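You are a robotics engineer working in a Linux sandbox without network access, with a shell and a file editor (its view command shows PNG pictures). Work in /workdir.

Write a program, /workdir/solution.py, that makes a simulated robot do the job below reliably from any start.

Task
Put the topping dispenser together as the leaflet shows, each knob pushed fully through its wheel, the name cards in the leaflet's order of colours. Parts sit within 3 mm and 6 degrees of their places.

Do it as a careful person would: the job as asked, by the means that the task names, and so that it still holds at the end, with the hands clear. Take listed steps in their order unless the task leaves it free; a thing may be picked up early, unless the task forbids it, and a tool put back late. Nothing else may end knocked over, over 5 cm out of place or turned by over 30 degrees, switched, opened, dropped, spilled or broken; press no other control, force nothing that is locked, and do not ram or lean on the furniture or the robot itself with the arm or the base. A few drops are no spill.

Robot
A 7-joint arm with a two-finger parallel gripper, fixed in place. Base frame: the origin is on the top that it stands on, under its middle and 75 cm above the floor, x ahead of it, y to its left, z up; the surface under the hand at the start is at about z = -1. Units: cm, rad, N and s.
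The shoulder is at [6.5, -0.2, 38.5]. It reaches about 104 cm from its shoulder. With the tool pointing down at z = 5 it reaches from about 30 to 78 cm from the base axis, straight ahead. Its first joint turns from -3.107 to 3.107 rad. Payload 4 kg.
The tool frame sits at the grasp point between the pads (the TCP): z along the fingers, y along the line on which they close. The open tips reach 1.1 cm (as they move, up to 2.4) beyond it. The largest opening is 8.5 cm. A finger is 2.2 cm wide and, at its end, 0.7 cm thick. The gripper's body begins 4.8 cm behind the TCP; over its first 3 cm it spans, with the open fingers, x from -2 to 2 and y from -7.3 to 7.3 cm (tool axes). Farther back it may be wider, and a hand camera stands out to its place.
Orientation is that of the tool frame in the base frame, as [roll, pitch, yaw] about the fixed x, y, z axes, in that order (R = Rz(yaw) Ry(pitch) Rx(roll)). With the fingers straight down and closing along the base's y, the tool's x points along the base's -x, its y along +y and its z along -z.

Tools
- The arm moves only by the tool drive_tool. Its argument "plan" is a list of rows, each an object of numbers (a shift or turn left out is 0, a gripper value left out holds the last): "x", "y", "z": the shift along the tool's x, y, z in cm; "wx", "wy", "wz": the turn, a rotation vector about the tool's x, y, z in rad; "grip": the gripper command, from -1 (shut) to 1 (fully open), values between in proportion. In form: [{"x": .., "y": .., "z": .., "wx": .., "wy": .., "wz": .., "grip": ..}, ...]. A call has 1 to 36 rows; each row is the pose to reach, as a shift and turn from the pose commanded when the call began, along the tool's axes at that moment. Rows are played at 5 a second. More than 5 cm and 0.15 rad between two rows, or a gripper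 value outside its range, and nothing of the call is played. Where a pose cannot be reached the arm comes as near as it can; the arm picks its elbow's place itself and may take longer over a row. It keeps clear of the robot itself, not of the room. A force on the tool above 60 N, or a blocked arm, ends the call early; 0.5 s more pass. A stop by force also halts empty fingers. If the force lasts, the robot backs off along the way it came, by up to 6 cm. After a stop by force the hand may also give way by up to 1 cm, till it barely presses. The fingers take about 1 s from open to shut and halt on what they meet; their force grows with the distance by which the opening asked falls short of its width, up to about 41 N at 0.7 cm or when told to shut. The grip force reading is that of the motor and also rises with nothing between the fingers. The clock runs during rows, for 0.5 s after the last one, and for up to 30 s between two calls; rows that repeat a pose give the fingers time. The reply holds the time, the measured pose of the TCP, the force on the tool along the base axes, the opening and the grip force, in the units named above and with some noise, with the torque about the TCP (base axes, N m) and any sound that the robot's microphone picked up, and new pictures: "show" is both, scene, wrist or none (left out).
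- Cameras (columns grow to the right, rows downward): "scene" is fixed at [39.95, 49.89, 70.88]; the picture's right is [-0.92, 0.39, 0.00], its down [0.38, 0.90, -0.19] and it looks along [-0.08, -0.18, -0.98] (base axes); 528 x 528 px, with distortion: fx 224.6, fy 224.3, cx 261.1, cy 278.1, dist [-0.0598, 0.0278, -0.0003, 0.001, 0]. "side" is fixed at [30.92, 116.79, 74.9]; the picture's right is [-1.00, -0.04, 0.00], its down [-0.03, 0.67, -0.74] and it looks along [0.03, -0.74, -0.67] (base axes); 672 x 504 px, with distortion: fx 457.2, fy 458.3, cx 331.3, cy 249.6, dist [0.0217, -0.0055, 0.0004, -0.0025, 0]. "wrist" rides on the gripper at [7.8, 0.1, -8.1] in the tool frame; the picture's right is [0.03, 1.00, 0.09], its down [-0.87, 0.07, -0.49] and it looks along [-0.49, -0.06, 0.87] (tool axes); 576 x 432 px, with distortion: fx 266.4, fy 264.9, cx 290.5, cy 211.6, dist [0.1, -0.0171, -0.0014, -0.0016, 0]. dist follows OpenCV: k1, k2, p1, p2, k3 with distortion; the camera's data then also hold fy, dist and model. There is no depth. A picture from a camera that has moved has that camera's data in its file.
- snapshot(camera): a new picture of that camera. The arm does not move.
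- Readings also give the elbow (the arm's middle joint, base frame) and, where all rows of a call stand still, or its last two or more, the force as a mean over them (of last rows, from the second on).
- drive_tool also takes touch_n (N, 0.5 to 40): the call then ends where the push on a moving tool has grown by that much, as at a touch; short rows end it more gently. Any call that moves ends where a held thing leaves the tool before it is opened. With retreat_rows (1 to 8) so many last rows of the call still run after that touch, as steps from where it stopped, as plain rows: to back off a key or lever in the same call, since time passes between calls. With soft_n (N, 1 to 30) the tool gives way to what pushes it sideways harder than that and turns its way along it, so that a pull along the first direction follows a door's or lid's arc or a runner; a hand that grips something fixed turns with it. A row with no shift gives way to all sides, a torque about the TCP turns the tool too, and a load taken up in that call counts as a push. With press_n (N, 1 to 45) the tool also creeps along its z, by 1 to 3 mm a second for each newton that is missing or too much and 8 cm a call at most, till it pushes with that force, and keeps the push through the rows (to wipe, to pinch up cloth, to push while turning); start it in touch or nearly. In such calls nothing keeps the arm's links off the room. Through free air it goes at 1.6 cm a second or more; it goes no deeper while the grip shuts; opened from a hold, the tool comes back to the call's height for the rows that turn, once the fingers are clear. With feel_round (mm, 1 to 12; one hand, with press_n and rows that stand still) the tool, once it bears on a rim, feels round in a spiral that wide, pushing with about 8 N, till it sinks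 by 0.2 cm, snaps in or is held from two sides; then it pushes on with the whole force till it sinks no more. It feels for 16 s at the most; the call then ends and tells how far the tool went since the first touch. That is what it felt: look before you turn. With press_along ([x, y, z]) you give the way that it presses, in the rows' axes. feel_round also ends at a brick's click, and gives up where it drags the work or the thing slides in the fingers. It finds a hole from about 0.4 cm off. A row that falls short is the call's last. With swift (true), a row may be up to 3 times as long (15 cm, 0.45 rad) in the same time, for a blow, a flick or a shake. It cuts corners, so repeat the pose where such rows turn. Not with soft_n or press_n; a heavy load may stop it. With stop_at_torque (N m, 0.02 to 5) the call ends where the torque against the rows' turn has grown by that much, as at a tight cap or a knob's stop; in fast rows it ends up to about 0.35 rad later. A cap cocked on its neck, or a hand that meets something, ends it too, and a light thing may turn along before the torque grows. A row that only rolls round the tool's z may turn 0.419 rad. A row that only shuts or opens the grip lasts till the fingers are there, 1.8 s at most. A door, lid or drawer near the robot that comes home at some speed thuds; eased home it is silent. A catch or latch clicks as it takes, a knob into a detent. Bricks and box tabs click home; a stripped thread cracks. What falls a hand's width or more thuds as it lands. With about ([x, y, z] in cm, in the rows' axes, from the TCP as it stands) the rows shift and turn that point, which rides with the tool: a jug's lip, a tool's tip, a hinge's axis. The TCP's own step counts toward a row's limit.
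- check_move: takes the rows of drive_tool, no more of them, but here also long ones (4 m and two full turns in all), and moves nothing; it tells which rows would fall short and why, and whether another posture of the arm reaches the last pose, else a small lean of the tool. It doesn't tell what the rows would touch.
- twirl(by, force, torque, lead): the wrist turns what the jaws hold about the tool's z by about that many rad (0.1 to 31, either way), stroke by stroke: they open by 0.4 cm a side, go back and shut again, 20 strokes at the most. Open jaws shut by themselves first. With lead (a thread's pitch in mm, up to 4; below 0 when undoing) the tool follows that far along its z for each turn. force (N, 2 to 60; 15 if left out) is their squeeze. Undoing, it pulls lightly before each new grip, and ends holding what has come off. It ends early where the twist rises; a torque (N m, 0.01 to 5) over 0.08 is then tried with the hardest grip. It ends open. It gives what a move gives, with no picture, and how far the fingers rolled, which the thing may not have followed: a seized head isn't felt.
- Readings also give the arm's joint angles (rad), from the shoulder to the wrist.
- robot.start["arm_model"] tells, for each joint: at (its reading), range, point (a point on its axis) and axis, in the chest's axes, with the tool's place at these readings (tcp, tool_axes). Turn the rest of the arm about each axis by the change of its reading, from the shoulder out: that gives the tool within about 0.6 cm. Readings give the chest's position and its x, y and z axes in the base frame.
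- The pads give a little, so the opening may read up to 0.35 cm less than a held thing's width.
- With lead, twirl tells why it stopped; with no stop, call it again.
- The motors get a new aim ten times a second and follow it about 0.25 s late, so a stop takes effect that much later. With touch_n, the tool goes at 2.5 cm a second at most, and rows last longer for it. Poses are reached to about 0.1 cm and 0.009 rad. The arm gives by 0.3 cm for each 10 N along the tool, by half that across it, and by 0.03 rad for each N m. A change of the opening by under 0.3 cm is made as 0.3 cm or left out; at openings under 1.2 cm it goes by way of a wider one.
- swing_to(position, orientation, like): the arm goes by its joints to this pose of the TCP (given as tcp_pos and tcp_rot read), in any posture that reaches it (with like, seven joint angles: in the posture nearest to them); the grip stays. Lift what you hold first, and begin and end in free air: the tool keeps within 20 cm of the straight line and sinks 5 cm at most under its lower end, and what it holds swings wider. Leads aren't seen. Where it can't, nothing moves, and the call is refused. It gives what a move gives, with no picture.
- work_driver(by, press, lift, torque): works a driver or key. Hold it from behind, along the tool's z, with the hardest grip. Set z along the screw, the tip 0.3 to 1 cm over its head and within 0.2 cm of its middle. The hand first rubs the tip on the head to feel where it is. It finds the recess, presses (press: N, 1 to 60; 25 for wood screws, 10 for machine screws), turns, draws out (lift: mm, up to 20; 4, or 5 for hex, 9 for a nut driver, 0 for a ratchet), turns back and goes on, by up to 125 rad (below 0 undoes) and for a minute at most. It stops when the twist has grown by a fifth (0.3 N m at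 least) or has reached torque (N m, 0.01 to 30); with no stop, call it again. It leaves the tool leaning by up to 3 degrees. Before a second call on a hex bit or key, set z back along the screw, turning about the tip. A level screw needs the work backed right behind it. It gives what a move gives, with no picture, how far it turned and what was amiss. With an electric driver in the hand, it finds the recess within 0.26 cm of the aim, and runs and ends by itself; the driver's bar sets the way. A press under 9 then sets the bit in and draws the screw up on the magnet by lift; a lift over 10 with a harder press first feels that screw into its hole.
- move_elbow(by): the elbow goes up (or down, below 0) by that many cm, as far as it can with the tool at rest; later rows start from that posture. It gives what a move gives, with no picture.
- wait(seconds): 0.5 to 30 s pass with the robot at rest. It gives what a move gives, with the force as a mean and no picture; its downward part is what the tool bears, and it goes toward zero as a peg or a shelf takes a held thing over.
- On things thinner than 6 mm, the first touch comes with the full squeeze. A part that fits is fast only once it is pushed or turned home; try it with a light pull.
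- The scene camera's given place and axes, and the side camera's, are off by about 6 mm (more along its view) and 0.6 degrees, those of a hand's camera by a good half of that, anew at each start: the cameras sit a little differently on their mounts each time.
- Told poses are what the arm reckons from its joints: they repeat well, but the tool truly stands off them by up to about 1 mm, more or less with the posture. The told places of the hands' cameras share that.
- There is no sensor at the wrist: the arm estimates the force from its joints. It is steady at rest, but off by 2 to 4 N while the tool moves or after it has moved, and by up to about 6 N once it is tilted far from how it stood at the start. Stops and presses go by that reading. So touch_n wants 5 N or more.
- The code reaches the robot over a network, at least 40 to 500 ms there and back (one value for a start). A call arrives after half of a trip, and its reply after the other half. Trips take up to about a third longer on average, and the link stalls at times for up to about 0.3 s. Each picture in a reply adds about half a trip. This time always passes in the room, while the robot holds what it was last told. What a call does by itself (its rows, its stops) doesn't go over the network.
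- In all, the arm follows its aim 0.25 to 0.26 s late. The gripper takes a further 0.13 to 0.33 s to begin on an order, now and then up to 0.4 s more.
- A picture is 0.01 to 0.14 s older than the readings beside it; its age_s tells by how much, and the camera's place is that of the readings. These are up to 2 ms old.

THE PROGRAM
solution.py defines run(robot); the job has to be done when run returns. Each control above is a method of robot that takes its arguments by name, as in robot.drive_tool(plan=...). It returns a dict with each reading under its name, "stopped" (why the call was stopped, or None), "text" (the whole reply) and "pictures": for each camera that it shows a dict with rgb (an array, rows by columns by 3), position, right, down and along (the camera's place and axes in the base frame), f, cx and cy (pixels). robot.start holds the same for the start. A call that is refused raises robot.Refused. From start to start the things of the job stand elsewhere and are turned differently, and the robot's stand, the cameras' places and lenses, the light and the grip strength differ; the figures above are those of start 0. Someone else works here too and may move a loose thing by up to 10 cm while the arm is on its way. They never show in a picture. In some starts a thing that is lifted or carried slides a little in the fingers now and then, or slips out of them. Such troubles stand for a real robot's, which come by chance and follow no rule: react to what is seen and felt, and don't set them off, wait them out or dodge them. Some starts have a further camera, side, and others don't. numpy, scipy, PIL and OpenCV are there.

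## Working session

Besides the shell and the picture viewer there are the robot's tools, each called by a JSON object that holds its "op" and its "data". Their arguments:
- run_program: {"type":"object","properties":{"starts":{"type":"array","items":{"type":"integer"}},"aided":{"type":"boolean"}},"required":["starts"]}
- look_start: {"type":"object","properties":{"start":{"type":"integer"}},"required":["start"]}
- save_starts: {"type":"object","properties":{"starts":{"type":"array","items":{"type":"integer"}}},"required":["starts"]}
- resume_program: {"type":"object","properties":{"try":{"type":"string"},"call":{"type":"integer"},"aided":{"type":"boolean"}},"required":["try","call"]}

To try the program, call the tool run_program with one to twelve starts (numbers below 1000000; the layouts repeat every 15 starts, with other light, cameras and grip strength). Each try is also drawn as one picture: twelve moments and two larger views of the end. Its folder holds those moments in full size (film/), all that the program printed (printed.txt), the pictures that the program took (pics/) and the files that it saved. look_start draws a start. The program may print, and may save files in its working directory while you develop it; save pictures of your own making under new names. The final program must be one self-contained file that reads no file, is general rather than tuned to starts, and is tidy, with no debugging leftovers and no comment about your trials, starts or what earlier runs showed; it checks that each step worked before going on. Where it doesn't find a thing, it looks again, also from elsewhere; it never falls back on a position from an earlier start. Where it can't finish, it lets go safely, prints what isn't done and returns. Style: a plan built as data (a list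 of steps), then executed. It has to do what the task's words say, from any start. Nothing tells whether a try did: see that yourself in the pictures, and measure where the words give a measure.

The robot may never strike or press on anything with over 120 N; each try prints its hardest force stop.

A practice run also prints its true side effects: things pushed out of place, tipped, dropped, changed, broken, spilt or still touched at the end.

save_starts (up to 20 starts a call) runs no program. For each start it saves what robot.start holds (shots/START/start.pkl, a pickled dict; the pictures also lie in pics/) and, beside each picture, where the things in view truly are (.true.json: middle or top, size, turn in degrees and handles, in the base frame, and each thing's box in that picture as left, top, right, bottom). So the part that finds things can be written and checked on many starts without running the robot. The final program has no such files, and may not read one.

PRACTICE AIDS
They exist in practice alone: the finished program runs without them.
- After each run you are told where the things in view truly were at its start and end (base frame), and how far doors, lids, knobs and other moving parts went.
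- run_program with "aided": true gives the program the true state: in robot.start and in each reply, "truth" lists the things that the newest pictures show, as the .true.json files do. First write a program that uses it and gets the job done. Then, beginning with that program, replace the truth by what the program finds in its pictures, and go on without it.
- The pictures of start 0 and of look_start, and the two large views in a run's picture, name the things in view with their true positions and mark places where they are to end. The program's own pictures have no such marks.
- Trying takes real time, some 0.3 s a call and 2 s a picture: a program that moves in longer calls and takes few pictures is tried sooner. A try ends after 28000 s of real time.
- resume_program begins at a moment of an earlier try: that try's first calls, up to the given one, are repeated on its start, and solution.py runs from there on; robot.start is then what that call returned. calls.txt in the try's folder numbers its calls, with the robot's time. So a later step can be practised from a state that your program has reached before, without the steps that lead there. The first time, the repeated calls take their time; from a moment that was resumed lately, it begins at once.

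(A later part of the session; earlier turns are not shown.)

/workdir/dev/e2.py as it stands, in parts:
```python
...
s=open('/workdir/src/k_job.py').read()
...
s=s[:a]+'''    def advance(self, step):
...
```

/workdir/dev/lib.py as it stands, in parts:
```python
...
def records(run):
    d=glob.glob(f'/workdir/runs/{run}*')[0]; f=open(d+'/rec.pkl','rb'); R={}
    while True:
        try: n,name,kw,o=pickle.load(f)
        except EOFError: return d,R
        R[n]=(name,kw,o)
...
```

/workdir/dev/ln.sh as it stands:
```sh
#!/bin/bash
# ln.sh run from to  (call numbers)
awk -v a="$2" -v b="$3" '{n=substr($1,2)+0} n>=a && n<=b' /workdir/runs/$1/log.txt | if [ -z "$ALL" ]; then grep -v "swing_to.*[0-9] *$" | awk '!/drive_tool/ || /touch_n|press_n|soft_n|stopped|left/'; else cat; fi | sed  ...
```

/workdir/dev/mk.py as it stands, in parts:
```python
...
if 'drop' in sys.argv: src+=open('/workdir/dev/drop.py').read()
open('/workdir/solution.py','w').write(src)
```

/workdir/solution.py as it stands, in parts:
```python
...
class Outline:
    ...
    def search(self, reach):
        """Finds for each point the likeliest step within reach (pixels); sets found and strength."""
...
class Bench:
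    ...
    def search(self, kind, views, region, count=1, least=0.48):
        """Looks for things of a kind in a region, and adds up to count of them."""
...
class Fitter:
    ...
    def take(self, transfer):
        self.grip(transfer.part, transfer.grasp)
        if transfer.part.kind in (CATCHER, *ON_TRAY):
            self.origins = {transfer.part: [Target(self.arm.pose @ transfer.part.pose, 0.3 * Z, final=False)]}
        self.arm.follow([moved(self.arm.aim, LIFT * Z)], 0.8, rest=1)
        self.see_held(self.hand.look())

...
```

View /workdir/v/a.png

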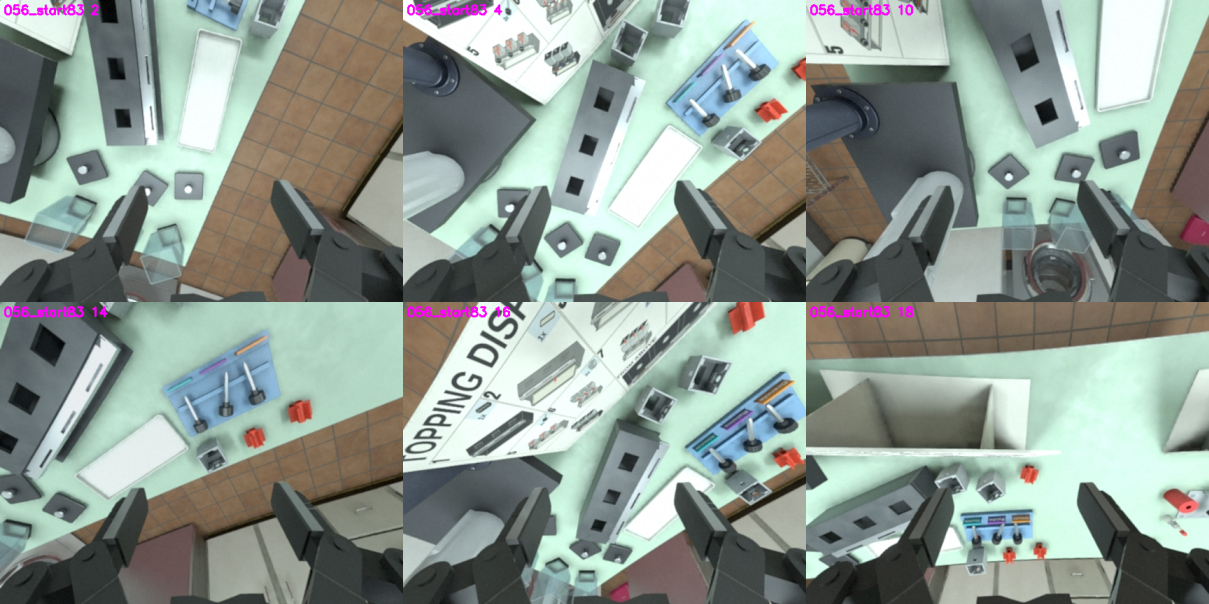

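```bash
cd /workdir/dev; grep "search leaflet" ../runs/05[2-6]_start*/log.txt | grep -E "0\.5[0-9]?\)|\[\]" | sed 's/cpu.*//; s/..\/runs\///' | cut -c1-110; cat lib.py; sed -n 60,92p harness.py
```

```text
052_start69/log.txt:[22 41s]  search leaflet [] 
052_start69/log.txt:[22 41s]  search leaflet [] 
052_start69/log.txt:[22 41s]  search leaflet [] 
052_start69/log.txt:[44 114s]  search leaflet [] 
052_start69/log.txt:[44 114s]  search leaflet [] 
052_start69/log.txt:[44 114s]  search leaflet [] 
052_start69/log.txt:[71 200s]  search leaflet [] 
052_start69/log.txt:[71 200s]  search leaflet [] 
052_start69/log.txt:[71 200s]  search leaflet [] 
053_start51/log.txt:[26 51s]  search leaflet [([37.0, 42.0, 12.0], 0.51)] 
053_start68/log.txt:[20 33s]  search leaflet [] 
053_start69/log.txt:[22 41s]  search leaflet [] 
054_start51/log.txt:[25 50s]  search leaflet [([37.0, 42.0, 12.0], 0.52)] 
056_start83/log.txt:[18 37s]  search leaflet [([-26.0, 16.0, 13.0], 0.5)] 
056_start83/log.txt:[70 224s]  search leaflet [] 
056_start83/log.txt:[88 269s]  search leaflet [] 
056_start83/log.txt:[106 338s]  search leaflet [] 
056_start83/log.txt:[125 396s]  search leaflet [] 
056_start83/log.txt:[143 441s]  search leaflet [] 
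056_start83/log.txt:[161 509s]  search leaflet [] 
import os
for _k in ("OMP_NUM_THREADS","OPENBLAS_NUM_THREADS"): os.environ[_k]="1"
import glob,pickle,json,sys,os
from PIL import Image
_src=''.join(open(f).read() for f in sorted(glob.glob('/workdir/src/*.py')))
import hashlib
_f=f'/tmp/src_{hashlib.md5(_src.encode()).hexdigest()[:4]}.py'; open(_f,'w').write(_src)
exec(compile(_src,_f,'exec'))
np.set_printoptions(precision=3,suppress=True,linewidth=170)
def tool_of(o): return frame(o['tcp_pos'],Rotation.from_euler('xyz',o['tcp_rot']).as_matrix())
def pkv(run,n,cam):
    f=glob.glob(f'/workdir/runs/{run}*/m_{n:02d}_*.pkl')[0]
    o=pickle.load(open(f,'rb'))
    v=View(list(o['pictures'].values())[0],cam,[Body(Shape(fingers(o['gripper_width']),0.25),tool_of(o))]); v.o=o; v.name=f.split('/')[-1]
    return v
def overlay(view,bodies,others=(),sc=2,crop=True,gamma=0.8):
    im=cv2.resize(view.rgb,None,fx=sc,fy=sc,interpolation=cv2.INTER_CUBIC); im=(255*(im/255.)**gamma).astype(np.uint8)
    allp=[]
    for b in bodies:
        o=Outline(view,b,others,most=2000)
        if not len(o.points): continue
        o.search(2.5); r=o.residuals()[0]; px=o.locate()[1]; allp.append(px)
        for p,s,m in zip(px,o.strength,r):
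            col=(255,0,0) if s==0 else (0,255,0) if abs(m)<0.7 else (255,255,0)
            q=(p+0.5)*sc-0.5
            cv2.circle(im,(int(round(q[0])),int(round(q[1]))),1,col,-1)
    if crop and allp:
        a=np.vstack(allp); lo=np.maximum(a.min(0)-25,0)*sc; hi=(a.max(0)+25)*sc
        im=im[int(lo[1]):int(hi[1]),int(lo[0]):int(hi[0])]
    return np.ascontiguousarray(im)
def mont(ims,cols,sc,out):
    ims=[cv2.resize(i,None,fx=sc,fy=sc,interpolation=cv2.INTER_CUBIC if sc>1 else cv2.INTER_AREA) if sc!=1 else i for i in ims]
    rows=[ims[i:i+cols] for i in range(0,len(ims),cols)]
    W=np.zeros((sum(max(i.shape[0] for i in r) for r in rows),max(sum(i.shape[1] for i in r) for r in rows),3),np.uint8); y=0
    for r in rows:
        x=0
        for i in r: W[y:y+i.shape[0],x:x+i.shape[1]]=i; x+=i.shape[1]
        y+=max(i.shape[0] for i in r)
    Image.fromarray(W).save('/workdir/v/'+out)
def plane(v,pose,ax,at,ur,vr,s=40,grid=1.0,gamma=0.7):
    """view rectified on the plane axis ax = at of pose; first other axis to the right, second upward"""
    a=np.arange(ur[0],ur[1],1/s);b=np.arange(vr[1],vr[0],-1/s)
    A,B=np.meshgrid(a,b); P=np.insert(np.stack([A,B],-1),ax,at,axis=-1)
    uv=v.project(apply(pose,P)).astype(np.float32)
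    im=cv2.remap(v.rgb,uv[...,0],uv[...,1],cv2.INTER_CUBIC); im=(255*(im/255.)**gamma).astype(np.uint8)
    xs=np.arange(np.ceil(ur[0]/grid)*grid,ur[1],grid); ys=np.arange(np.ceil(vr[0]/grid)*grid,vr[1],grid)
    for x in xs:
        for y in ys:
            cv2.drawMarker(im,(int(round((x-ur[0])*s)),int(round((vr[1]-y)*s))),(255,0,255) if abs(x)<1e-6 or abs(y)<1e-6 else (255,255,0),cv2.MARKER_CROSS,5,1)
        cv2.putText(im,f'{x:g}',(int((x-ur[0])*s)-4,12),0,0.4,(255,0,0),1)
    for y in ys: cv2.putText(im,f'{y:g}',(1,int((vr[1]-y)*s)+4),0,0.4,(255,0,0),1)
    return im
def edge_report(sight,others=(),reach=4,minn=6):
    """per straight edge: the 2-dof offset that the views ask for"""
    G={}
    for v,b in sight:
        o=Outline(v,b,others,most=5000)
        if not len(o.points): continue
        o.search(reach); r,J,_=o.residuals()
        for p,t,s,m,j in zip(o.points,o.tangents,o.strength,r,J):
            if s<0.3: continue
            t=t*np.sign(t[np.abs(t).argmax()]); base=p-t*(p@t)
            G.setdefault((tuple(t.round(2)+0.),tuple(base.round(2)+0.)),[]).append((m,*j[:3]))
    for k,L in sorted(G.items()):
        if len(L)<minn: continue
        L=np.array(L); w=np.ones(len(L))
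        for _ in range(6):
            N=L[:,1:].T@(L[:,1:]*w[:,None])+np.eye(3)*4; d=np.linalg.solve(N,L[:,1:].T@(L[:,0]*w)); w=1/(1+((L[:,0]-L[:,1:]@d)/0.5)**2)
        print(np.array(k[0]),np.array(k[1]),'n',len(L),'->',(np.array(k[1])+d).round(2),'sd',np.sqrt(np.diag(np.linalg.inv(N))).round(2))
def rest(x,y,z,yaw): return shift(x,y,z)@turn(Z,yaw*DEG)
def truth(s):
    T={}
    for f in glob.glob(f'/workdir/shots/{s%15}/pics/*.true.json'):
        for t in json.load(open(f))['things']: T[(t['name'],tuple(t['centre']))]=t
    return list(T.values())
def true_stand(s):
    t=[t for t in truth(s) if 'stand' in t['name']][0]
    return rest(t['centre'][0],t['centre'][1],t['foot_top_z'][0],t['yaw'])@shift(0,1.3,0)

KINDS={k.name:k for k in [STAND,TRAY,LEAFLET,CATCHER,CHUTE,WHEEL,KNOB,HOPPER,LID,ROBOT,*CARDS.values()]}
class Proxy:
    """records the calls"""
    def __init__(s,robot,n=0): s.r=robot; s.start=robot.start; s.Refused=robot.Refused; s.n=n; s.log=open('log.txt','w',buffering=1); s.rec=open('rec.pkl','wb'); s.dump('start',{},robot.start); s.t=0
    def dump(s,name,kw,o):
        if 'wrist' in o.get('pictures',{}): os.makedirs('mine',exist_ok=True); cv2.imwrite(f'mine/{s.n:03d}.png',np.asarray(o['pictures']['wrist']['rgb'],np.uint8)[...,::-1],[cv2.IMWRITE_PNG_COMPRESSION,1])
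        o=dict(o); o['pictures']={c:{k:v for k,v in p.items() if k!='rgb'} for c,p in o.get('pictures',{}).items()}
        pickle.dump((s.n,name,kw,o),s.rec); s.rec.flush()
    def say(s,*a): print(f'[{s.n} {s.t:.0f}s]',*a,file=s.log)
    def __getattr__(s,name):
        def call(**kw):
            o=getattr(s.r,name)(**kw); s.n+=1; s.dump(name,kw,o); s.t=o.get('time',s.t)
            if name!='snapshot':
                s.say('   ',name,len(kw.get('plan',[])),{k:v for k,v in kw.items() if k!='plan'} or '',np.round(o['tcp_pos'],2),'F',o['force'],'w',o['gripper_width'],o['grip_force'],o['stopped'] or '')
            return o
        return call
def records(run):
    d=glob.glob(f'/workdir/runs/{run}*')[0]; f=open(d+'/rec.pkl','rb'); R={}
    while True:
        try: n,name,kw,o=pickle.load(f)
        except EOFError: return d,R
        R[n]=(name,kw,o)
def picture(d,R,n):
    p=dict(R[n][2]['pictures']['wrist']); p['rgb']=np.array(Image.open(f'{d}/mine/{n:03d}.png').convert('RGB')); return p
def all_views(run,cam,mount=None):
    d,R=records(run); V={}; w=8.5
    if mount is None: mount=inverse(tool_of(R[0][2]))@told_pose(R[0][2]['pictures']['wrist'])
    for n,(name,kw,o) in R.items():
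        w=o.get('gripper_width',w)
        if name=='snapshot':
            p=picture(d,R,n); V[n]=View(p,cam,[Body(finger_shape(round(w,1)),told_pose(p)@inverse(mount))]); V[n].n=n
    return V
def calibrated(run):
    s=int(run.split('start')[1]); cam=Camera(); B=Bench(); V=all_views(run,cam); vs=list(V.values())[:22]
    B.stand=Part(STAND,true_stand(s)); B.parts.append(B.stand)
    bel=[Belief(B.stand,1.5,(0.02,0.02,3)),Belief(cam,(0.3,0.3,0.6),0.4)]
    for r in ((16,12,8,5),(8,4,2.5,2)): a=fit([(v,B.stand) for v in vs],bel,B.parts,r)
    B.level(); return s,cam,B,V
def true_parts(s,kind,table):
    z={'wheel':2.05,'knob':2.25,'card':0.4}.get(kind.name.split()[-1],0)
    return [Part(kind,rest(*t['centre'][:2],table+z,t['yaw'])) for t in truth(s) if t['name'].endswith(kind.name.split()[-1])]
        def post(o):
            L.append(f'{o[0]:.{1+(o[0]<0.7)}f}/{o[1]:.0f}/{o[2]:.0f}'); r.say(f'    push arm {d[0][1]:.2f} short {o[0]:.2f} lean {o[1]:.1f} kink {o[2]:.1f} dip {-d[1][3]/DEG:.1f} F {-f[1]:.0f} give {d[1][1]-d[0][1]:.2f} Fz {f[2]:.0f} w {arm.opening:.2f} head',apply(s.hand.held.pose,KNOB_HEAD*Y)[::2].round(2)); keep()
        return post
    wrap(Fitter,'drive',drive); wrap(Fitter,'see_knob_and_chute',stroke)
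    wrap(Fitter,'see_wheel',lambda s,*a:lambda o:s.hand.held and r.say(f'  wheel {o[0]:.2f} {o[1]/DEG:.0f}'))
    wrap(Bench,'search',lambda s,k,*a:lambda o:(len(a)<3 or a[2]) and r.say(' search',k.name,[(p.middle.round(0).tolist(),np.round(getattr(p,'merit',0),2).tolist()) for p in o],f'cpu {time.process_time():.0f}'))
    wrap(Bench,'leads',lambda s,k,v,*a:lambda o:(r.say(' leads',k.name,len(v),[(round(float(m),2),p.middle.round(1).tolist()) for m,p in o[:3]],f'cpu {time.process_time():.0f}'),keep()))
    wrap(Survey,'accept',lambda s,p:lambda o:(r.say(' accept',p.kind.name,p.middle.round(1),'up',p.pose[2,:3].round(2)),keep()))
    for c,m in ((Hand,'go'),(Hand,'look_at'),(Fitter,'advance'),(Fitter,'put_aside')): wrap(c,m,lambda *a:None)
    wrap(Survey,'look_again',lambda s,p:(r.say(' look_again',p.round(1)),save_state(s.hand,f'again{r.n}',n=r.n,colours=r.colours)))
    wrap(Survey,'read_colours',lambda s:lambda o:(setattr(r,'colours',o),r.say(o)))
    def step(s,st):
        k=r.k=r.__dict__.get('k',-1)+1; r.say('STEP',k,st,time.strftime('%H:%M:%S')); save_state(s.hand,f'step{k}',colours=r.colours,n=r.n)
    wrap(Job,'carry_out',step); wrap(Job,'finish',lambda s:(r.say('FINISH'),save_state(s.hand,'step99',colours=r.colours,n=r.n)))
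    wrap(Hand,'look',lambda s:lambda o:(setattr(r,'hand',s),keep()))
def impatient(r):
    f,g,depth=Job.carry_out,Hand.look,[0]
    def carry(s,st):
        depth[0]+=1; o=f(s,st); depth[0]-=1
        if o and not depth[0]: s.finish(); raise RuntimeError(f'NOT DONE {st} {o}')
        return o
    def look(s):
        if r.n>1350 or time.process_time()>1100: raise RuntimeError('TOO LONG')
        return g(s)
    Job.carry_out,Hand.look=carry,look
def job_from(h):
    j=Job.__new__(Job); j.bench,j.hand,j.survey,j.fitter=h.bench,h,Survey(h),Fitter(h); return j
def scene_at(run,n):
    """the view of call n, with the state after its fits"""
    d,R=records(run); h,S=load_state(f'{d}/mine/{n:03d}.pkl'); p=picture(d,R,n)
    v=View(p,h.camera,[Body(finger_shape(round(h.arm.opening,1)),told_pose(p)@inverse(h.mount))]); v.n=n
    if h.held: h.held.on=v.riders[0]; v.riders.append(h.held)
    return h,v
```

```bash
cd /workdir/dev; ALL=1 W=220 ./ln.sh 056_start94 134 148; echo; ALL=1 W=220 ./ln.sh 056_start98 188 203; python - <<'E'
from harness import *
for run,n in (('056_start94',144),('056_start98',199)):
    d,R=records(run)
    for k in (n-1,n):
        print(k,R[k][0],[[round(r.get(a,0),2) for a in ('x','y','z','wx','wy','wz','grip')] for r in R[k][1].get('plan',[])],{a:b for a,b in R[k][1].items() if a!='plan'})
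    print(R[n][2]['text'])
E
```

```text
[135 swing_to 0 [32.73 28.9 18.72] F [0.8, 0.9, 2.1] w 6.37 0.1 
[136 stand 0.85 0.01 0.02 -0.01 / 0 0.0 0.1
[136 measure chute (middle) 0.89 -0.02 0 0.01 / 0 0.1 -0.1
[136 STEP 4 chute (right) 13:00:27
[136 take chute [56. 52.8 -0.3] tilt 0 w 5.6
[137 2 [32.73 28.9 18.72] F [0.9, 0.8, 2.2] w 7.24 0 
[138 swing_to 0 [56.13 52.75 11.93] F [-2.6, -1.6, 2.2] w 7.24 0 
[139 settle chute 0.87 -0.04 -0.04 -0.01 / 0 0.2 -0.2
[140 3 t9 [56.06 52.73 4.88] F [0.7, 0.1, 1.7] w 7.24 0 
[141 2 [56.07 52.73 4.92] F [0.7, -0.2, 1.9] w 5.6 20.5 
[142 5 [56.13 52.76 7.46] F [-0.3, -1.9, 0.3] w 5.6 20.4 
[143 held 0.78 0.02 -0.03 0 / -0.1 -0.5 -0.1
[144 4 [46.1 53.4 18.03] F [-1.1, -0.3, 1.1] w 4.65 0.1 stopped in row 4: the held thing left the tool; the commanded pose is now the measured one
[144 TROUBLE in go it slipped out of the fingers
[145 2 [46.1 53.4 18.02] F [-1.0, -0.4, 1.0] w 5.84 0.1 
[145 look_again [46.1 53.4 18. ]
[146 swing_to 0 [45.75 48.11 23.48] F [-1.5, 0.2, 0.3] w 5.84 0.1 
[148 swing_to 0 [52.1 37.98 17.55] F [-1.7, -1.0, 1.2] w 5.84 0 

[188 5 [24.44 25.71 19.09] F [-3.1, -1.8, -0.9] w 6.33 0.1 
[190 swing_to 0 [33.8 23.1 18.85] F [-1.9, -1.3, -1.4] w 6.33 0 
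[191 stand 0.86 -0.08 0.02 0.01 / 0 0 0.1
[191 measure chute (middle) 0.86 0.02 -0.06 0.03 / -0.1 -0.1 -0.2
[191 STEP 4 chute (right) 13:01:57
[191 take chute [50.4 49.5 -0.2] tilt 0 w 5.6
[192 2 [33.81 23.1 18.84] F [-2.3, -1.4, -2.2] w 7.23 0.1 
[193 swing_to 0 [50.44 49.42 12.05] F [-2.1, -0.3, -0.5] w 7.23 0.1 
[194 settle chute 0.86 -0.03 0 0 / -0.1 0 -0.1
[195 3 t9 [50.46 49.44 5.11] F [-1.6, 1.4, -2.5] w 7.23 0.1 
[196 2 [50.43 49.4 5.06] F [-1.2, 1.5, -2.5] w 5.61 36.0 
[197 5 [50.39 49.4 7.58] F [-0.9, -0.7, -2.4] w 5.61 35.4 
[198 held 0.73 -0.06 0.06 0 / 0.3 -0.3 0.1
[199 3 [42.21 49.52 18.14] F [-0.2, -0.5, -2.1] w 4.65 0.1 stopped in row 3: the held thing left the tool; the commanded pose is now the measured one
[199 TROUBLE in go it slipped out of the fingers
[200 2 [42.21 49.5 18.15] F [0.6, -0.3, -1.6] w 5.85 0 
[200 look_again [42.2 49.5 18.1]
[201 swing_to 0 [37.81 53.35 23.51] F [-0.5, 0.2, -1.7] w 5.85 0 
[203 swing_to 0 [47.87 46.4 23.43] F [-2.6, -0.7, 0.3] w 5.85 0.2 
143 snapshot [] {'camera': 'wrist'}
144 drive_tool [[-0.38, -2.48, -2.63, 0.0, 0.0, -0.0, 0.08], [-0.76, -4.95, -5.27, 0.0, 0.0, -0.0, 0.08], [-1.14, -7.43, -7.9, 0.0, 0.0, -0.0, 0.08], [-1.52, -9.91, -10.54, 0.0, 0.01, -0.0, 0.08]] {}
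time: 366.6
tcp_pos: [46.1, 53.4, 18.03]
tcp_rot: [-3.14, -0.005, 1.365]
force: [-1.1, -0.3, 1.1]
moment: [0.05, -0.16, 0.0]
gripper_width: 4.65
grip_force: 0.1
joint angles: [0.918, 1.066, -0.014, 0.826, 0.009, 1.248, 0.438]
elbow: [28.8, 28.91, 58.89]
joints allow a turn about the tool's z of: [3.84, -2.967]
chest position: [-0.0, 0.01, 38.47]
chest axes: [[1.0, 0.0, 0.0], [0.0, 1.0, 0.0], [0.0, 0.0, 1.0]]
stopped in row 4: the held thing left the tool; the commanded pose is now the measured one
198 snapshot [] {'camera': 'wrist'}
199 drive_tool [[-0.32, 2.7, -3.48, -0.0, -0.0, -0.0, 0.08], [-0.63, 5.4, -6.95, -0.0, -0.0, -0.0, 0.08], [-0.95, 8.09, -10.43, -0.0, -0.0, -0.0, 0.08]] {}
time: 428.3
tcp_pos: [42.21, 49.52, 18.14]
tcp_rot: [-3.14, 0.003, -1.457]
force: [-0.2, -0.5, -2.1]
moment: [0.35, -0.27, -0.06]
gripper_width: 4.65
grip_force: 0.1
joint angles: [0.948, 0.922, 0.023, 1.141, -0.023, 1.075, -2.379]
elbow: [26.01, 26.9, 63.9]
joints allow a turn about the tool's z of: [1.047, -6.109]
chest position: [-0.01, 0.0, 38.47]
chest axes: [[1.0, 0.0, 0.0], [0.0, 1.0, 0.0], [0.0, 0.0, 1.0]]
stopped in row 3: the held thing left the tool; the commanded pose is now the measured one
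```

```bash
cd /workdir; cat src/k_job.py
```

```text
# ----------------------------------------------------------------------------------------------
# Fitting one part
# ----------------------------------------------------------------------------------------------

@dataclass(frozen=True)
class Step:
    kind: Kind
    bay: int = None  # without a bay, the parts of the kind are only laid within reach
    needs: tuple = ()  # the kinds that have to be in its bay before it

    def __str__(self):
        return self.kind.name + {None: "s within reach", -1: " (left)", 0: " (middle)", 1: " (right)"}[self.bay]


PROBES = [(0.4, 0, 0), (1.2, 0, 0), (-0.6, 0, 0), (1, 1, 0), (1, -1, 0), (-0.2, 1, 0), (-0.2, -1, 0), (2.2, 0, 0),
          (0.7, 0, 1.6), (0.7, 0, -1.6), (2, 1.2, 0), (2, -1.2, 0), (-1.6, 0, 0), (1, 2, 0), (1, -2, 0), (-1.3, 1.2, 0),
          (-1.3, -1.2, 0), (3.2, 0, 0)]  # two shifts, as multiples of the play, and a turn in degrees
STROKES = np.tile([1, 1, 0, -1, -1, 0], 4) / 3, np.tile([1, 2, 3, 2, 1, 0, -1, -2, -3, -2, -1, 0], 2) / 3  # short, full
LIGHT_PUSH, FIRM_PUSH = 0.6, 1.35  # as the arm's give
HOLE_PLAY = 0.12  # of a knob in its chute
NEARLY_HOME = 1.1  # from there on, a finger beside a knob's collar would meet the chute
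FROM_THE_FRONT = [(0, 1, -0.8), (1, 1, -0.8), (-1, 1, -0.8)]
FROM_ABOVE = [(0.7, 0.1, -1), (-0.7, 0.1, -1), (0, 0.1, -1)]


def shortfalls(kind):
    """How a part may stand off its seat: offsets, each with its spread in cm and degrees. The first is none."""
    out, hole = kind.outward, shift(y=KNOB_SHOULDER)
    offsets = [(np.eye(4), 0.08, 1), (frame(0.4 * out), 0.25, 4), (frame(0.9 * out), 0.3, 5)]
    if kind.pushes:
        offsets += [(frame(short * out), 0.4, 2) for short in np.arange(1.7, 8.5, 0.9)]
    if kind in (HOPPER, LID):  # caught on the host's rim at one side
        lean = turn(Y, (7 if kind is HOPPER else -5) * DEG)
        offsets += [(side @ shift(aside, 0, 0.4) @ lean @ inverse(side), 0.3, 2)
                    for side in kind.twins for aside in (0.5, 1.2)]
    if kind is KNOB:
        offsets += [(hole @ turn(X, droop * DEG) @ inverse(hole) @ frame(short * out), 0.3, 4)
                    for short in np.arange(1.6, 5.3, 0.7) for droop in (0, 12, 24)]
    return offsets


class Fitter:
    def __init__(self, hand):
        self.hand, self.arm, self.bench = hand, hand.arm, hand.bench
        self.origins = {}  # where parts lay before they were taken

    def advance(self, step):
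        """Does the next thing that a step needs. True once it is seen to be done."""
        if step.bay is None:
            return self.free_up(step.kind)
        part = self.bench.fitted(step.kind, step.bay) or self.adopt(step)
        if part is None:
            self.fetch(step)
        elif not self.inspect(step, part):
            self.bench.parts.remove(part)
            raise Trouble("it doesn't show in its place")
        elif self.bench.seated(part):
            return True
        elif step.kind.twist:
            self.push_on(step, part)
        elif step.kind.pushes:
            self.push_home(step, part)
        else:
            self.release(part)
            raise Trouble("it doesn't sit in its place")
        return False

    def adopt(self, step):
        """Takes a loose part as put in, if it lies so that a push will bring it home."""
        for part in self.bench.loose(step.kind) if step.kind.pushes else ():
            seat = self.bench.seat(step.kind, step.bay)
            x, y, z, _, _, yaw = difference(seat, part.place @ nearest_twin(step.kind, part.place, seat))
            if abs(x) < 0.8 and -8 < y < 1 and abs(z) < 0.7 and abs(yaw) < 8 * DEG:
                self.bench.parts.remove(part)
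                self.bench.add(part, step.bay)
                return part
        return None

    def fetch(self, step):
        """Takes a part and puts it in, or lays it down so that it can be."""
        if step.kind is CATCHER:  # in the hand it will hide the stand
            stand = self.bench.stand
            self.see_stand([self.hand.look_at(stand.middle, 24, along(stand.pose[:3, :3] @ FROM_THE_FRONT[0]))])
        loose, target = self.bench.loose(step.kind), self.target(step)
        if not loose:
            raise Trouble("it wasn't found")
        in_the_way = [part for part in loose if part.corners[:, 2].min() > self.bench.table + 5]
        transfer = in_the_way and Chooser(self.bench, in_the_way).towards(target) \
            or Chooser(self.bench, loose).towards(target)
        if transfer is None:
            raise Trouble("no grasp brings it there", (in_the_way or loose)[0].middle)
        self.take(transfer)
        if not transfer.target.final:
            return self.lay_down(transfer.target.pose @ transfer.twin)
        self.put_in(step, transfer)

    def put_in(self, step, transfer):
        self.bring(step, transfer.twin, transfer.grasp)
        (self.work_in if step.kind.twist else self.insert)(step, transfer.twin)
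        self.let_go(step)
        if step.kind.pushes:
            self.push_home(step, transfer.part)

    def free_up(self, kind):
        """Lays down elsewhere a part that the arm couldn't reach past the hoppers. True if there is none."""
        def reachable(part):
            return Chooser(self.bench.built_up(), [part]).transfer(Target(part.place, 0.3 * Z))

        for part in self.bench.loose(kind):
            transfer = not reachable(part) and Chooser(self.bench, [part]).detour(reachable, kind.rests[:1])
            if transfer:
                self.take(transfer)
                self.lay_down(transfer.target.pose @ transfer.twin)
                return False
        return True

    def look_into(self, step, spot):
        """Sees whether a small part that was lost at a spot near its place has stayed in it, or part way in."""
        bench, kind = self.bench, step.kind
        if step.bay in BAYS and kind is not CATCHER and bench.missing(kind) and not bench.fitted(kind, step.bay):
            part = Part(kind, bench.seat(kind, step.bay))
            bench.add(part, step.bay)
            with contextlib.suppress(Trouble):
                if math.dist(spot[:2], part.middle[:2]) < 12 and self.inspect(step, part):
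                    return
            bench.parts.remove(part)

    def target(self, step):
        seat = self.bench.seat(step.kind, step.bay)
        return Target(seat @ frame(step.kind.short), seat[:3, :3] @ step.kind.way_in, twist=step.kind.twist)

    def tool_for(self, step, twin, standoff=None):
        """The tool pose that has the held part at its target, or free of its host by a standoff."""
        target = self.target(step)
        offset = 0 if standoff is None else target.offset(standoff)
        return moved(target.pose @ twin @ inverse(self.hand.held.pose), offset)

    @staticmethod
    def release(part):
        part.ride(None)
        part.bay = None

    # Seeing

    def see_held(self, view):
        """Finds how the held part sits between the fingers: much as before, or slid down and swung round."""
        def belief(aside, down, degrees):
            return Belief(part, (aside, 0.03, down), (0.4, degrees, 0.4), pads)

        part, before, others = self.hand.held, self.hand.held.pose, self.bench.parts
        sinking = unit(-view.riders[0].pose[2, :3] * (1, 0, 1))
        pads = frame(1.3 * Z, np.c_[np.cross(Y, sinking), Y, sinking])
        slid, guesses = belief(0.1, 0.3, 10), []
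        outcomes = [(refit([view], belief(0.08, 0.015, 2), others, 10), part.pose)]
        shifted = apart(inverse(before), inverse(part.pose))[0] > 0.08
        if outcomes[0][0] < {LID: 0.72, KNOB: 0.45}.get(part.kind, 0):  # these can roll between the pads
            part.pose = before
            seek([view], Belief(part, 0.08, (1, 2, 4), pads), others, 24)
            outcomes.append((refit([view], Belief(part, 0.08, 1.5, pads), others, 10) - 0.07, part.pose))
        if outcomes[0][0] < 0.6 or shifted:
            for swing, slide in itertools.product(range(-24, 25, 6), (0.1, 0.7)):
                part.pose = pads @ shift(z=slide) @ turn(Y, swing * DEG) @ inverse(pads) @ before
                guesses.append((seek([view], belief(0.2, 0.3, 3), others, 24), part.pose))
            for _, part.pose in ranked(guesses)[:4]:
                seek([view], belief(0.1, 0.15, 2), others, 10)
                agreement = fit([(view, part)], [slid], others)
                far = part.kind is HOPPER and apart(before, part.pose)[0] > 0.45  # glass suits many an edge
                outcomes.append((agreement - (0.15 if far else 0.06), part.pose))
        agreement, part.pose = ranked(outcomes)[0]
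        if agreement < 0.3:
            part.pose = before
            raise Trouble("it can't be made out between the fingers")
        return agreement

    def see_stand(self, views):
        bench, stand, before = self.bench, self.bench.stand, self.bench.stand.pose
        stand.pose = frame((*before[:2, 3], bench.table)) @ turn(Z, heading(before))
        agreement = refit(views, Belief(stand, (0.2, 0.2, 0.01), (0.05, 0.05, 0.7)), bench.parts)
        if agreement < 0.35:
            stand.pose = before
            if sum(len(Outline(view, stand, bench.parts).points) for view in views) > 100:
                raise Trouble("the stand isn't where it was", stand.middle)
        return agreement

    def see_host(self, views, step):
        """Finds the stand, and the part on it that takes the step's."""
        agreement, host = self.see_stand(views), self.bench.host(step.kind, step.bay)
        if host is not self.bench.stand:
            self.bench.snug(host)
            belief = Belief(host, (0.1, 0.1, 0.01), (0.15, 0.15, 1.5))
            agreement = refit(views, belief, self.bench.parts, 8)
            if agreement < self.bench.SURE:
                host.pose = belief.pose
        return agreement

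    def see_both(self, step):
        view = self.hand.look()
        self.see_held(view)
        return self.see_host([view], step)

    def see_wheel(self, views, wheel):
        """How well a fitted wheel shows, and how far it has spun on its axle."""
        outcomes = []
        for spin in range(-24, 25, 12):
            self.bench.reseat(wheel, (0, 0, 0, 0, spin * DEG, 0))
            belief = Belief(wheel, (0.02, 0.1, 0.02), (0.5, 5, 0.5))
            outcomes.append((refit(views, belief, self.bench.parts), wheel.pose))
        agreement, wheel.pose = ranked(outcomes)[0]
        return agreement, wrapped(self.bench.off_seat(wheel)[4], 60 * DEG)

    def see_knob_and_chute(self, step):
        """Follows the held knob and its chute as they yield to a push.

        Returns how far the knob is short of its seat, by how many degrees the chute leans back,
        and by how many the knob points above the chute's axle.
        """
        bench, view, knob = self.bench, self.hand.look(), self.hand.held
        chute = bench.host(KNOB, step.bay)
        with contextlib.suppress(Trouble):
            self.see_stand([view])
        bench.reseat(chute, 0.7 * bench.off_seat(chute))
        for belief in (Belief(chute, (0.1, 0.1, 0.03), (3, 0.5, 1.5), chute.pose @ shift(0, 2.8, SPIGOT)),
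                       Belief(knob, (0.1, 0.005, 0.1), (2, 0.3, 1), shift(z=1.8))):
            if refit([view], belief, bench.parts) < 0.35:
                belief.thing.pose = belief.pose
        inside = inverse(bench.seat(KNOB, step.bay)) @ knob.place
        return -inside[1, 3], -bench.off_seat(chute)[3] / DEG, inside[2, 1] / DEG

    def measure(self, step, part, views):
        """How well a part that was put in shows, at its seat or on its way there."""
        bench, outcomes = self.bench, []
        self.see_host(views, step)
        spin = self.see_wheel(views, part)[1] if part.kind is WHEEL else bench.off_seat(part)[4] * (part.kind is KNOB)
        for k, (offset, cm, degrees) in enumerate(shortfalls(step.kind)):
            bench.reseat(part, difference(np.eye(4), offset @ turn(Y, spin)))
            belief = Belief(part, (cm, cm, cm / 2), degrees, part.pose @ frame(part.shape.middle))
            outcomes.append((refit(views, belief, bench.parts) - 0.04 * bool(k), part.pose))
        agreement, part.pose = ranked(outcomes)[0]
        return agreement

    def inspect(self, step, part):
        """Looks at a part that was put in, from two sides at least. False if it doesn't show at all."""
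        views, poses, start = [self.hand.look()], [self.arm.pose], part.pose
        for direction in FROM_ABOVE if step.kind is KNOB else FROM_THE_FRONT:
            part.pose = start
            views.append(self.hand.look_at(part.middle, 22, unlike(poses, self.bench.stand.pose[:3, :3] @ direction)))
            poses.append(self.arm.pose)
            seen = self.measure(step, part, views) > 0.4
            if seen and self.bench.seated(part):
                break
        return seen

    # Taking and letting go

    def hover(self, part, grasp):
        self.arm.set_opening(grasp.opening)
        self.hand.go(backed(part.place @ grasp.pose))

    def seize(self, part, grasp):
        """Goes down on a part from just before it, and closes the fingers."""
        arm, tool = self.arm, part.place @ grasp.pose
        self.bench.parts.remove(part)
        if arm.follow([backed(tool, HOVER - 1.5), tool], touch_n=9):
            arm.close_on(grasp.width, part.kind.squeeze)
        if not arm.holding:
            self.withdraw(grasp.opening)
            raise Trouble("the fingers didn't close on it")
        part.pose, self.hand.held = inverse(nudged(grasp.pose, difference(tool, arm.pose) * (1, 0, 1, 0, 1, 0))), part

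    def grip(self, part, grasp):
        """Takes hold of a part after a last look at it."""
        hand, bench, planned, from_above = self.hand, self.bench, part.place @ grasp.pose, []
        if tilt(planned @ TO_FINGERTIPS) > 55 * DEG and part.kind is not KNOB:  # a shallow view hardly shows its turn
            with contextlib.suppress(Trouble):
                from_above.append(hand.look_at(part.middle, 20 + part.shape.radius, along(-Z)))
        self.hover(part, grasp)
        view = hand.look()
        agreement = bench.settle(part, [view], 0.015, wobble=0.3)
        if from_above:
            agreement = min(bench.settle(part, from_above + [view], 0.1, wobble=0.3), agreement)
        cm, rad = apart(planned, part.place @ grasp.pose)
        if agreement < bench.SURE or cm > 0.7 or rad > 0.15:
            bench.parts.remove(part)
            raise Trouble("it isn't where it was", part.middle)
        self.seize(part, grasp)

    def take(self, transfer):
        self.grip(transfer.part, transfer.grasp)
        if transfer.part.kind in (CATCHER, *ON_TRAY):
            self.origins = {transfer.part: [Target(self.arm.pose @ transfer.part.pose, 0.3 * Z, final=False)]}
        self.arm.follow([moved(self.arm.aim, LIFT * Z)], 0.8, rest=1)
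        self.see_held(self.hand.look())

    def withdraw(self, opening):
        self.arm.set_opening(opening)
        self.arm.follow([backed(self.arm.aim, cm) for cm in (1, 2.5, HOVER)], 2.5, rest=1)

    def let_go(self, step=None):
        """Leaves the held part where it is: on the table, or as the part of a step."""
        part, self.hand.held = self.hand.held, None
        part.pose, part.on = self.arm.pose @ part.pose, None
        self.bench.add(part, step and step.bay)
        self.withdraw(self.arm.opening + 0.35 if step and step.kind.twist else release_opening(self.arm.opening))

    def lay_down(self, pose):
        """Sets the held part down. Where a card meets the rim of its slot, it tries a little to one side."""
        self.hand.go(moved(pose @ inverse(self.hand.held.pose), STANDOFF * Z))
        for aside in (0, 0.1, -0.1, 0.2, -0.2, 0.3, -0.3):
            if aside:
                self.arm.follow([moved(self.arm.pose, 0.8 * Z)], rest=1)
                self.arm.sync()
            with contextlib.suppress(Trouble):
                self.see_held(self.hand.look())
            tool = pose @ shift(y=aside) @ inverse(self.hand.held.pose)
            self.arm.follow([moved(tool, 1.7 * Z), tool], 0.3, touch_n=8)
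            if apart(self.arm.pose, tool)[0] < 0.7 or self.hand.held.kind not in CARDS.values():
                break
        self.let_go()

    def put_aside(self):
        """Puts the held part back, or on a free place of the table; failing that, down where it is."""
        part, room = self.hand.held, self.bench.room()
        here = Part(part.kind, self.arm.pose @ part.pose)
        places = (table_places(self.bench, here, rest) for rest in (*part.kind.rests, here.pose))
        for target in itertools.chain(self.origins.get(part, ()), *places):
            for twin in sorted(part.kind.twins, key=lambda twin: tilt(target.pose @ twin @ inverse(part.pose))):
                tool, offset = target.pose @ twin @ inverse(part.pose), target.offset(STANDOFF)
                if effort(tool, offset) < math.inf and crowding(tool, offset, self.arm.opening + 0.7, room) < math.inf:
                    return self.lay_down(target.pose @ twin)
        height = self.hand.lowest(self.arm.pose) - self.bench.table
        self.arm.follow([moved(self.arm.pose, -height * Z)], 0.4, touch_n=6)
        self.let_go()

    # Putting in

    def bring(self, step, twin, grasp):
        """Carries the held part to just before its place, and lines it up there by sight."""
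        def checked(standoff):
            tool = self.tool_for(step, twin, standoff)
            if effort(tool, 0) == math.inf or self.bench.room().hand_gap(tool, arm.opening) < -0.1 \
                    or difference(grasp.pose, inverse(hand.held.pose))[2] < -step.kind.slack:
                raise Trouble("it has slid too far in the fingers")
            return tool

        hand, arm = self.hand, self.arm
        hand.go(checked(STANDOFF), lambda: self.see_stand([hand.look()]))
        for _ in range(3):
            self.see_both(step)
            tool = checked(step.kind.standoff)
            cm, rad = apart(arm.pose, tool)
            if cm < 0.15 and rad < 0.02:
                break
            if not arm.follow([self.tool_for(step, twin, STANDOFF), tool], rest=1, touch_n=9):
                arm.follow([self.tool_for(step, twin, STANDOFF)], rest=1)
            arm.sync()

    def insert(self, step, twin):
        """Leads the part in; where it meets a rim, it looks again and tries a little to one side."""
        arm, inward = self.arm, -unit(self.target(step).way_out)
        aside = unit(np.cross(inward, arm.pose[:3, 0]))
        for *shifts, degrees in PROBES:
            probe = 1.3 * step.kind.play * np.array(shifts) @ (np.cross(inward, aside), aside)
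            entry, end = (moved(self.tool_for(step, turn(Z, degrees * DEG) @ twin, standoff), probe)
                          for standoff in (0.4, None))
            arm.follow([entry], 1, rest=1)
            arm.follow([end], 0.2, touch_n=8)
            if apart(arm.pose, end)[0] < 0.3:
                return
            arm.follow([entry, self.tool_for(step, twin, step.kind.standoff)], 0.5, rest=1)
            arm.sync()
            self.see_both(step)
        raise Trouble("it didn't go in")

    def work_in(self, step, twin):
        """Sets a knob's tip into the hole, sees that the chute hasn't given way to it, and drives it home."""
        for _ in range(3):
            before = self.target(step).pose
            self.arm.follow([self.tool_for(step, twin, -0.45)], 0.15, rest=1)
            if self.see_both(step) > self.bench.SURE and apart(before, self.target(step).pose)[0] < 0.2:
                return self.drive(step, twin, NEARLY_HOME)
            self.arm.follow([self.tool_for(step, twin, 0.8)], 0.15, rest=1)
            self.see_both(step)
            self.arm.follow([self.tool_for(step, twin, 0.5)], rest=1)
        raise Trouble("its tip didn't find the hole")

    def drive(self, step, twin, until, most_pushes=50):
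        """Pushes a knob through its tight wheel till it is short of its seat by until, or needs a new grip.

        It is turned to and fro, and pushed only as firmly as it needs to go on. It bears down by as much as
        keeps the chute from tipping, and the hand follows it as it yields and creeps between the pads.
        At the very end the hand leans away, to keep off the chute. Returns how far it is still short.
        """
        def tool(angle, depth, dip, down=0.05):
            return (bench.stand.pose @ seat @ shift(0, depth + KNOB_HEAD, -down) @ turn(X, -dip * DEG)
                    @ shift(y=-KNOB_HEAD) @ turn(Y, angle) @ grasp)

        def reached():
            return difference(bench.stand.pose @ seat, arm.pose @ inverse(grasp))[1]

        def clear(angle):
            return room.hand_gap(tool(angle, -1, 0), arm.opening) > 0

        def twist_ends(depth, dip):
            within = [angle for angle in roomy if strain(joints_for(tool(angle, depth, dip))) < math.inf] or [0]
            return min(within), max(within)

        arm, bench, room, knob = self.arm, self.bench, self.bench.room(), self.hand.held
        seat, grasp = inverse(bench.stand.pose) @ bench.seat(KNOB, step.bay), twin @ inverse(knob.pose)
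        roomy = [0] + [angle for side in (-1, 1)
                       for angle in itertools.takewhile(clear, np.linspace(0, side * KNOB.twist, 12)[1:])]
        short, least, push, stalls = -reached(), math.inf, LIGHT_PUSH, 0
        give = dip = sag = bearing = 0.0
        for _ in range(most_pushes):
            before, depth, strokes = short, reached(), STROKES[int(short > 0.3 or stalls % 2)]
            rocked = max(depth + short - 0.7, 0)
            gives = np.linspace(give, clamp(give + push - 0.25, 0.35, push - rocked), len(strokes))
            slope = np.interp(min(short, least), (0.2, 0.33), (-2, sag + (0.5 if until else 3)))
            ends, dips = twist_ends(depth + gives[-1], slope), np.linspace(dip, slope, len(strokes))
            angles = np.interp(strokes, (-1, 0, 1), (ends[0], clamp(0, *ends), ends[1]))
            arm.follow(map(tool, angles, depth + gives, dips, bearing + 0.4 * np.maximum(gives, 0)), rest=1)
            give, dip, balked = max(depth + gives[-1] - reached(), 0), slope, arm.stopped or arm.fell_short
            short, lean, kink = self.see_knob_and_chute(step)
            head = apply(knob.pose, KNOB_HEAD * Y)
            if until:
                grasp = grasp @ frame((apply(inverse(grasp), KNOB_HEAD * Y) - head) * (1, 0, 1))
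            least, stalls = (short, 0) if max(short, 0) < least - 0.06 else (least, stalls + 1)
            home = stalls and give > 0.4 and min(short, least) < min(0.08 + 0.09 * stalls, 0.42)
            if home or balked or stalls == 11 or until and short < (3 if head[2] < 0.5 else until - 0.05):
                break
            sag, bearing = clamp(sag + 0.5 * (kink - 2.5), 0, 5), 0.05 + clamp(0.1 * (lean - 1.5), 0, 0.3)
            if gives[-1] > push - 0.1 and short > 0.35:
                push = clamp(push + 0.7 * (0.2 - max(before - short, 0)), LIGHT_PUSH, FIRM_PUSH)
            give = -0.1 if stalls in (3, 7) else min(give, 0.2) if lean > 5 else give
        if short > 4.75:
            arm.follow([tool(0, reached() - 0.3, 0, 0), tool(0, -7, 0, 0)], 0.2, rest=1)
            raise Trouble("its tip didn't go into the wheel")
        relaxed = functools.partial(tool, depth=min(reached(), 0.3 - short) + (0 if until else 0.1), dip=min(dip, 1))
        self.line_up_wheel(step, relaxed, ends, 0 if until else 4)
        return min(short, least)

    def line_up_wheel(self, step, tool, ends, tries):
        """Turns the held knob till two vanes of its wheel stand equally high again."""
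        wheel, angle = self.bench.fitted(WHEEL, step.bay), 0.0
        for _ in range(tries):
            self.arm.follow([tool(angle)], 0.2, rest=1)
            view = self.hand.look()
            with contextlib.suppress(Trouble):
                self.see_host([view], step)
            agreement, off = self.see_wheel([view], wheel)
            if agreement < self.bench.SURE or abs(off) < 2.5 * DEG:
                break
            angle = clamp(angle - off, *ends)
        self.arm.follow([tool(angle - clamp(angle, -4 * DEG, 4 * DEG))])

    def push_on(self, step, knob):
        """Takes hold of a knob that is part way in, and droops, and drives it further."""
        bench, seat = self.bench, self.bench.seat(KNOB, step.bay)
        x, y, z = apply(inverse(seat) @ knob.place, KNOB_HEAD * Y)
        short, overhang = KNOB_HEAD - y, KNOB_SHOULDER - y
        slope = max((-z - HOLE_PLAY) / overhang, 0.06)
        grasps = KNOB.grasps if short > 2 else KNOB.late_grasps if short > 0.5 else KNOB.last_grasps
        self.release(knob)
        knob.pose = seat @ shift(x, y, -HOLE_PLAY - slope * overhang) @ turn(X, slope) @ shift(y=-KNOB_HEAD)
        transfer = Chooser(bench.without([bench.host(KNOB, step.bay)]), [knob], grasps).transfer(self.target(step))
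        if transfer is None:
            bench.parts.remove(knob)
            raise Trouble("it can't be driven further")
        grasp, last = transfer.grasp, grasps is KNOB.last_grasps
        if last:  # it hardly shows against its chute, which tells where it is
            self.hover(knob, grasp)
            self.seize(knob, grasp)
        else:
            self.grip(knob, replace(grasp, opening=min(grasp.width + short, grasp.opening)))
        self.arm.follow([seat @ shift(0, -short, -HOLE_PLAY) @ transfer.twin @ inverse(knob.pose)], 0.2, rest=1)
        short = self.drive(step, transfer.twin, NEARLY_HOME if short > 2 else 0, 5 if last else 50)
        self.let_go(step)
        if not last and 0.14 < short < 0.45:
            self.see_host([self.hand.look()], step)
            bench.reseat(knob, bench.off_seat(knob) * (0, 0, 0, 0, 1, 0) - short * np.eye(6)[1])
            self.push_on(step, knob)

    def push_home(self, step, part):
        """Pushes a part the rest of the way with the shut fingers."""
        arm, room, seat = self.arm, self.bench.room(part), self.bench.seat(step.kind, step.bay)
        arm.set_opening(0)
        back = seat[:3, 1] * (min(step.kind.short[1], self.bench.off_seat(part)[1]) - 1.0)
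        poke = min(step.kind.pushes, key=lambda poke: effort(seat @ poke, back) + crowding(seat @ poke, back, 0, room)
                   + 0.05 * np.abs(joints_for(seat @ poke) - arm.joints).max())
        self.hand.go(backed(moved(seat @ poke, back), 3))
        self.see_stand([self.hand.look()])
        seat = self.bench.seat(step.kind, step.bay)
        arm.follow([moved(seat @ poke, back)], touch_n=9)
        arm.follow([seat @ shift(y=0.08) @ poke], 0.25, touch_n=9)
        self.bench.reseat(part, difference(seat, arm.pose @ inverse(poke)) * (0, 1, 0, 0, 0, 0))
        clear = moved(arm.pose, -seat[:3, 1])
        arm.follow([clear, backed(clear, 5)], 2.5, rest=1)
```

```bash
cd /workdir/dev; python - <<'E'
import glob,re
from harness import *
for f in sorted(glob.glob('/workdir/runs/0[3-5]*_start*/log.txt')):
    L=open(f).read().split('\n'); run=f.split('/')[-2]
    src=open(f.replace('log.txt','solution.py')).read()
    R=None; take=None
    for i,l in enumerate(L):
        if ' take ' in l: take=re.search(r'take (.*?) \[(.*?)\] tilt (\d+)',l).groups()
        if 'slipped out' in l and take:
            n=int(l[1:].split()[0])
            R=R or records(run)[1]
            if n not in R: continue
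            k=n-1
            while k in R and 'tcp_pos' not in R[k][2]: k-=1
            if k not in R: continue
            acc=next((m for m in L[i:i+400] if ' accept '+take[0] in m or 'STEP' in m or ' take ' in m),'')
            a=re.search(r'accept .*? \[(.*?)\] up \[(.*?)\]',acc)
            snd=re.findall(r'(?:sound|heard|thud).*',R[n][2]['text'])
            print(run[:3]+'_'+run[9:],n,take[0][:7],'t'+take[2],np.round(R[k][2]['tcp_pos']).astype(int),'->',np.round(R[n][2]['tcp_pos']).astype(int),R[n][0][:5],len(R[n][1].get('plan',[])),(R[n][2]['stopped'] or '')[11:17],'F',R[k][2]['grip_force'],'|',a and ' '.join(a.group(1).split()),'|',a and a.group(2).split()[-1],*[s[:30] for s in snd])
E
```

```text
031_32 882 wheel t0 [51 -7 13] -> [51 -7  9] drive 3 row 3: F 24.5 | None | None
031_32 906 wheel t1 [ 58 -12  13] -> [55  5 17] swing 0 ing le F 24.1 | None | None heard: thud
032_44 266 knob t0 [29 22 15] -> [28 23 15] drive 24 row 15 F 22.3 | None | None
038_38 188 crumb c t1 [41 33  6] -> [44 35 13] drive 2 row 2: F 21.7 | None | None
038_38 587 knob t1 [27 38 16] -> [27 37 15] drive 25 row 11 F 20.7 | None | None
038_38 632 knob t28 [27 38 15] -> [26 39 15] drive 25 row 4: F 18.4 | None | None
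038_41 336 knob t2 [54  2 13] -> [54  2  9] drive 3 row 2: F 23.4 | None | None
038_41 367 knob t1 [54  2 18] -> [54  2 10] drive 5 row 4: F 23.2 | None | None
039_38 301 knob t3 [37 31 15] -> [42 55 13] swing 0 ing le F 20.9 | None | None
039_38 424 knob t15 [42 63  5] -> [42 63  8] drive 5 row 5: F 20.8 | None | None
039_45 202 wheel t60 [36 77  6] -> [36 77  8] drive 1 row 1: F 29.6 | None | None
039_45 219 wheel t30 [29 82 24] -> [51 12 18] swing 0 ing le F 32.9 | None | None heard: thud
039_45 375 knob t4 [31 58  7] -> [31 58 13] drive 2 row 2: F 26.0 | None | None
039_46 688 teal ca t25 [37 61 24] -> [42 50 22] swing 0 ing le F 15.7 | None | None
039_47 319 knob t9 [41  9 15] -> [40  9 15] drive 25 row 22 F 27.4 | None | None
040_0 61 lid t32 [48 13 10] -> [48 13 10] drive 5  F 0.2 | 46. 14.3 0.5 | 1.
040_0 178 chute t0 [ 9 72 12] -> [ 9 72 12] drive 5  F 0.0 | None | NoneTraceback (most recent call last):
  File "<stdin>", line 10, in <module>
ValueError: invalid literal for int() with base 10: 'raise'
```

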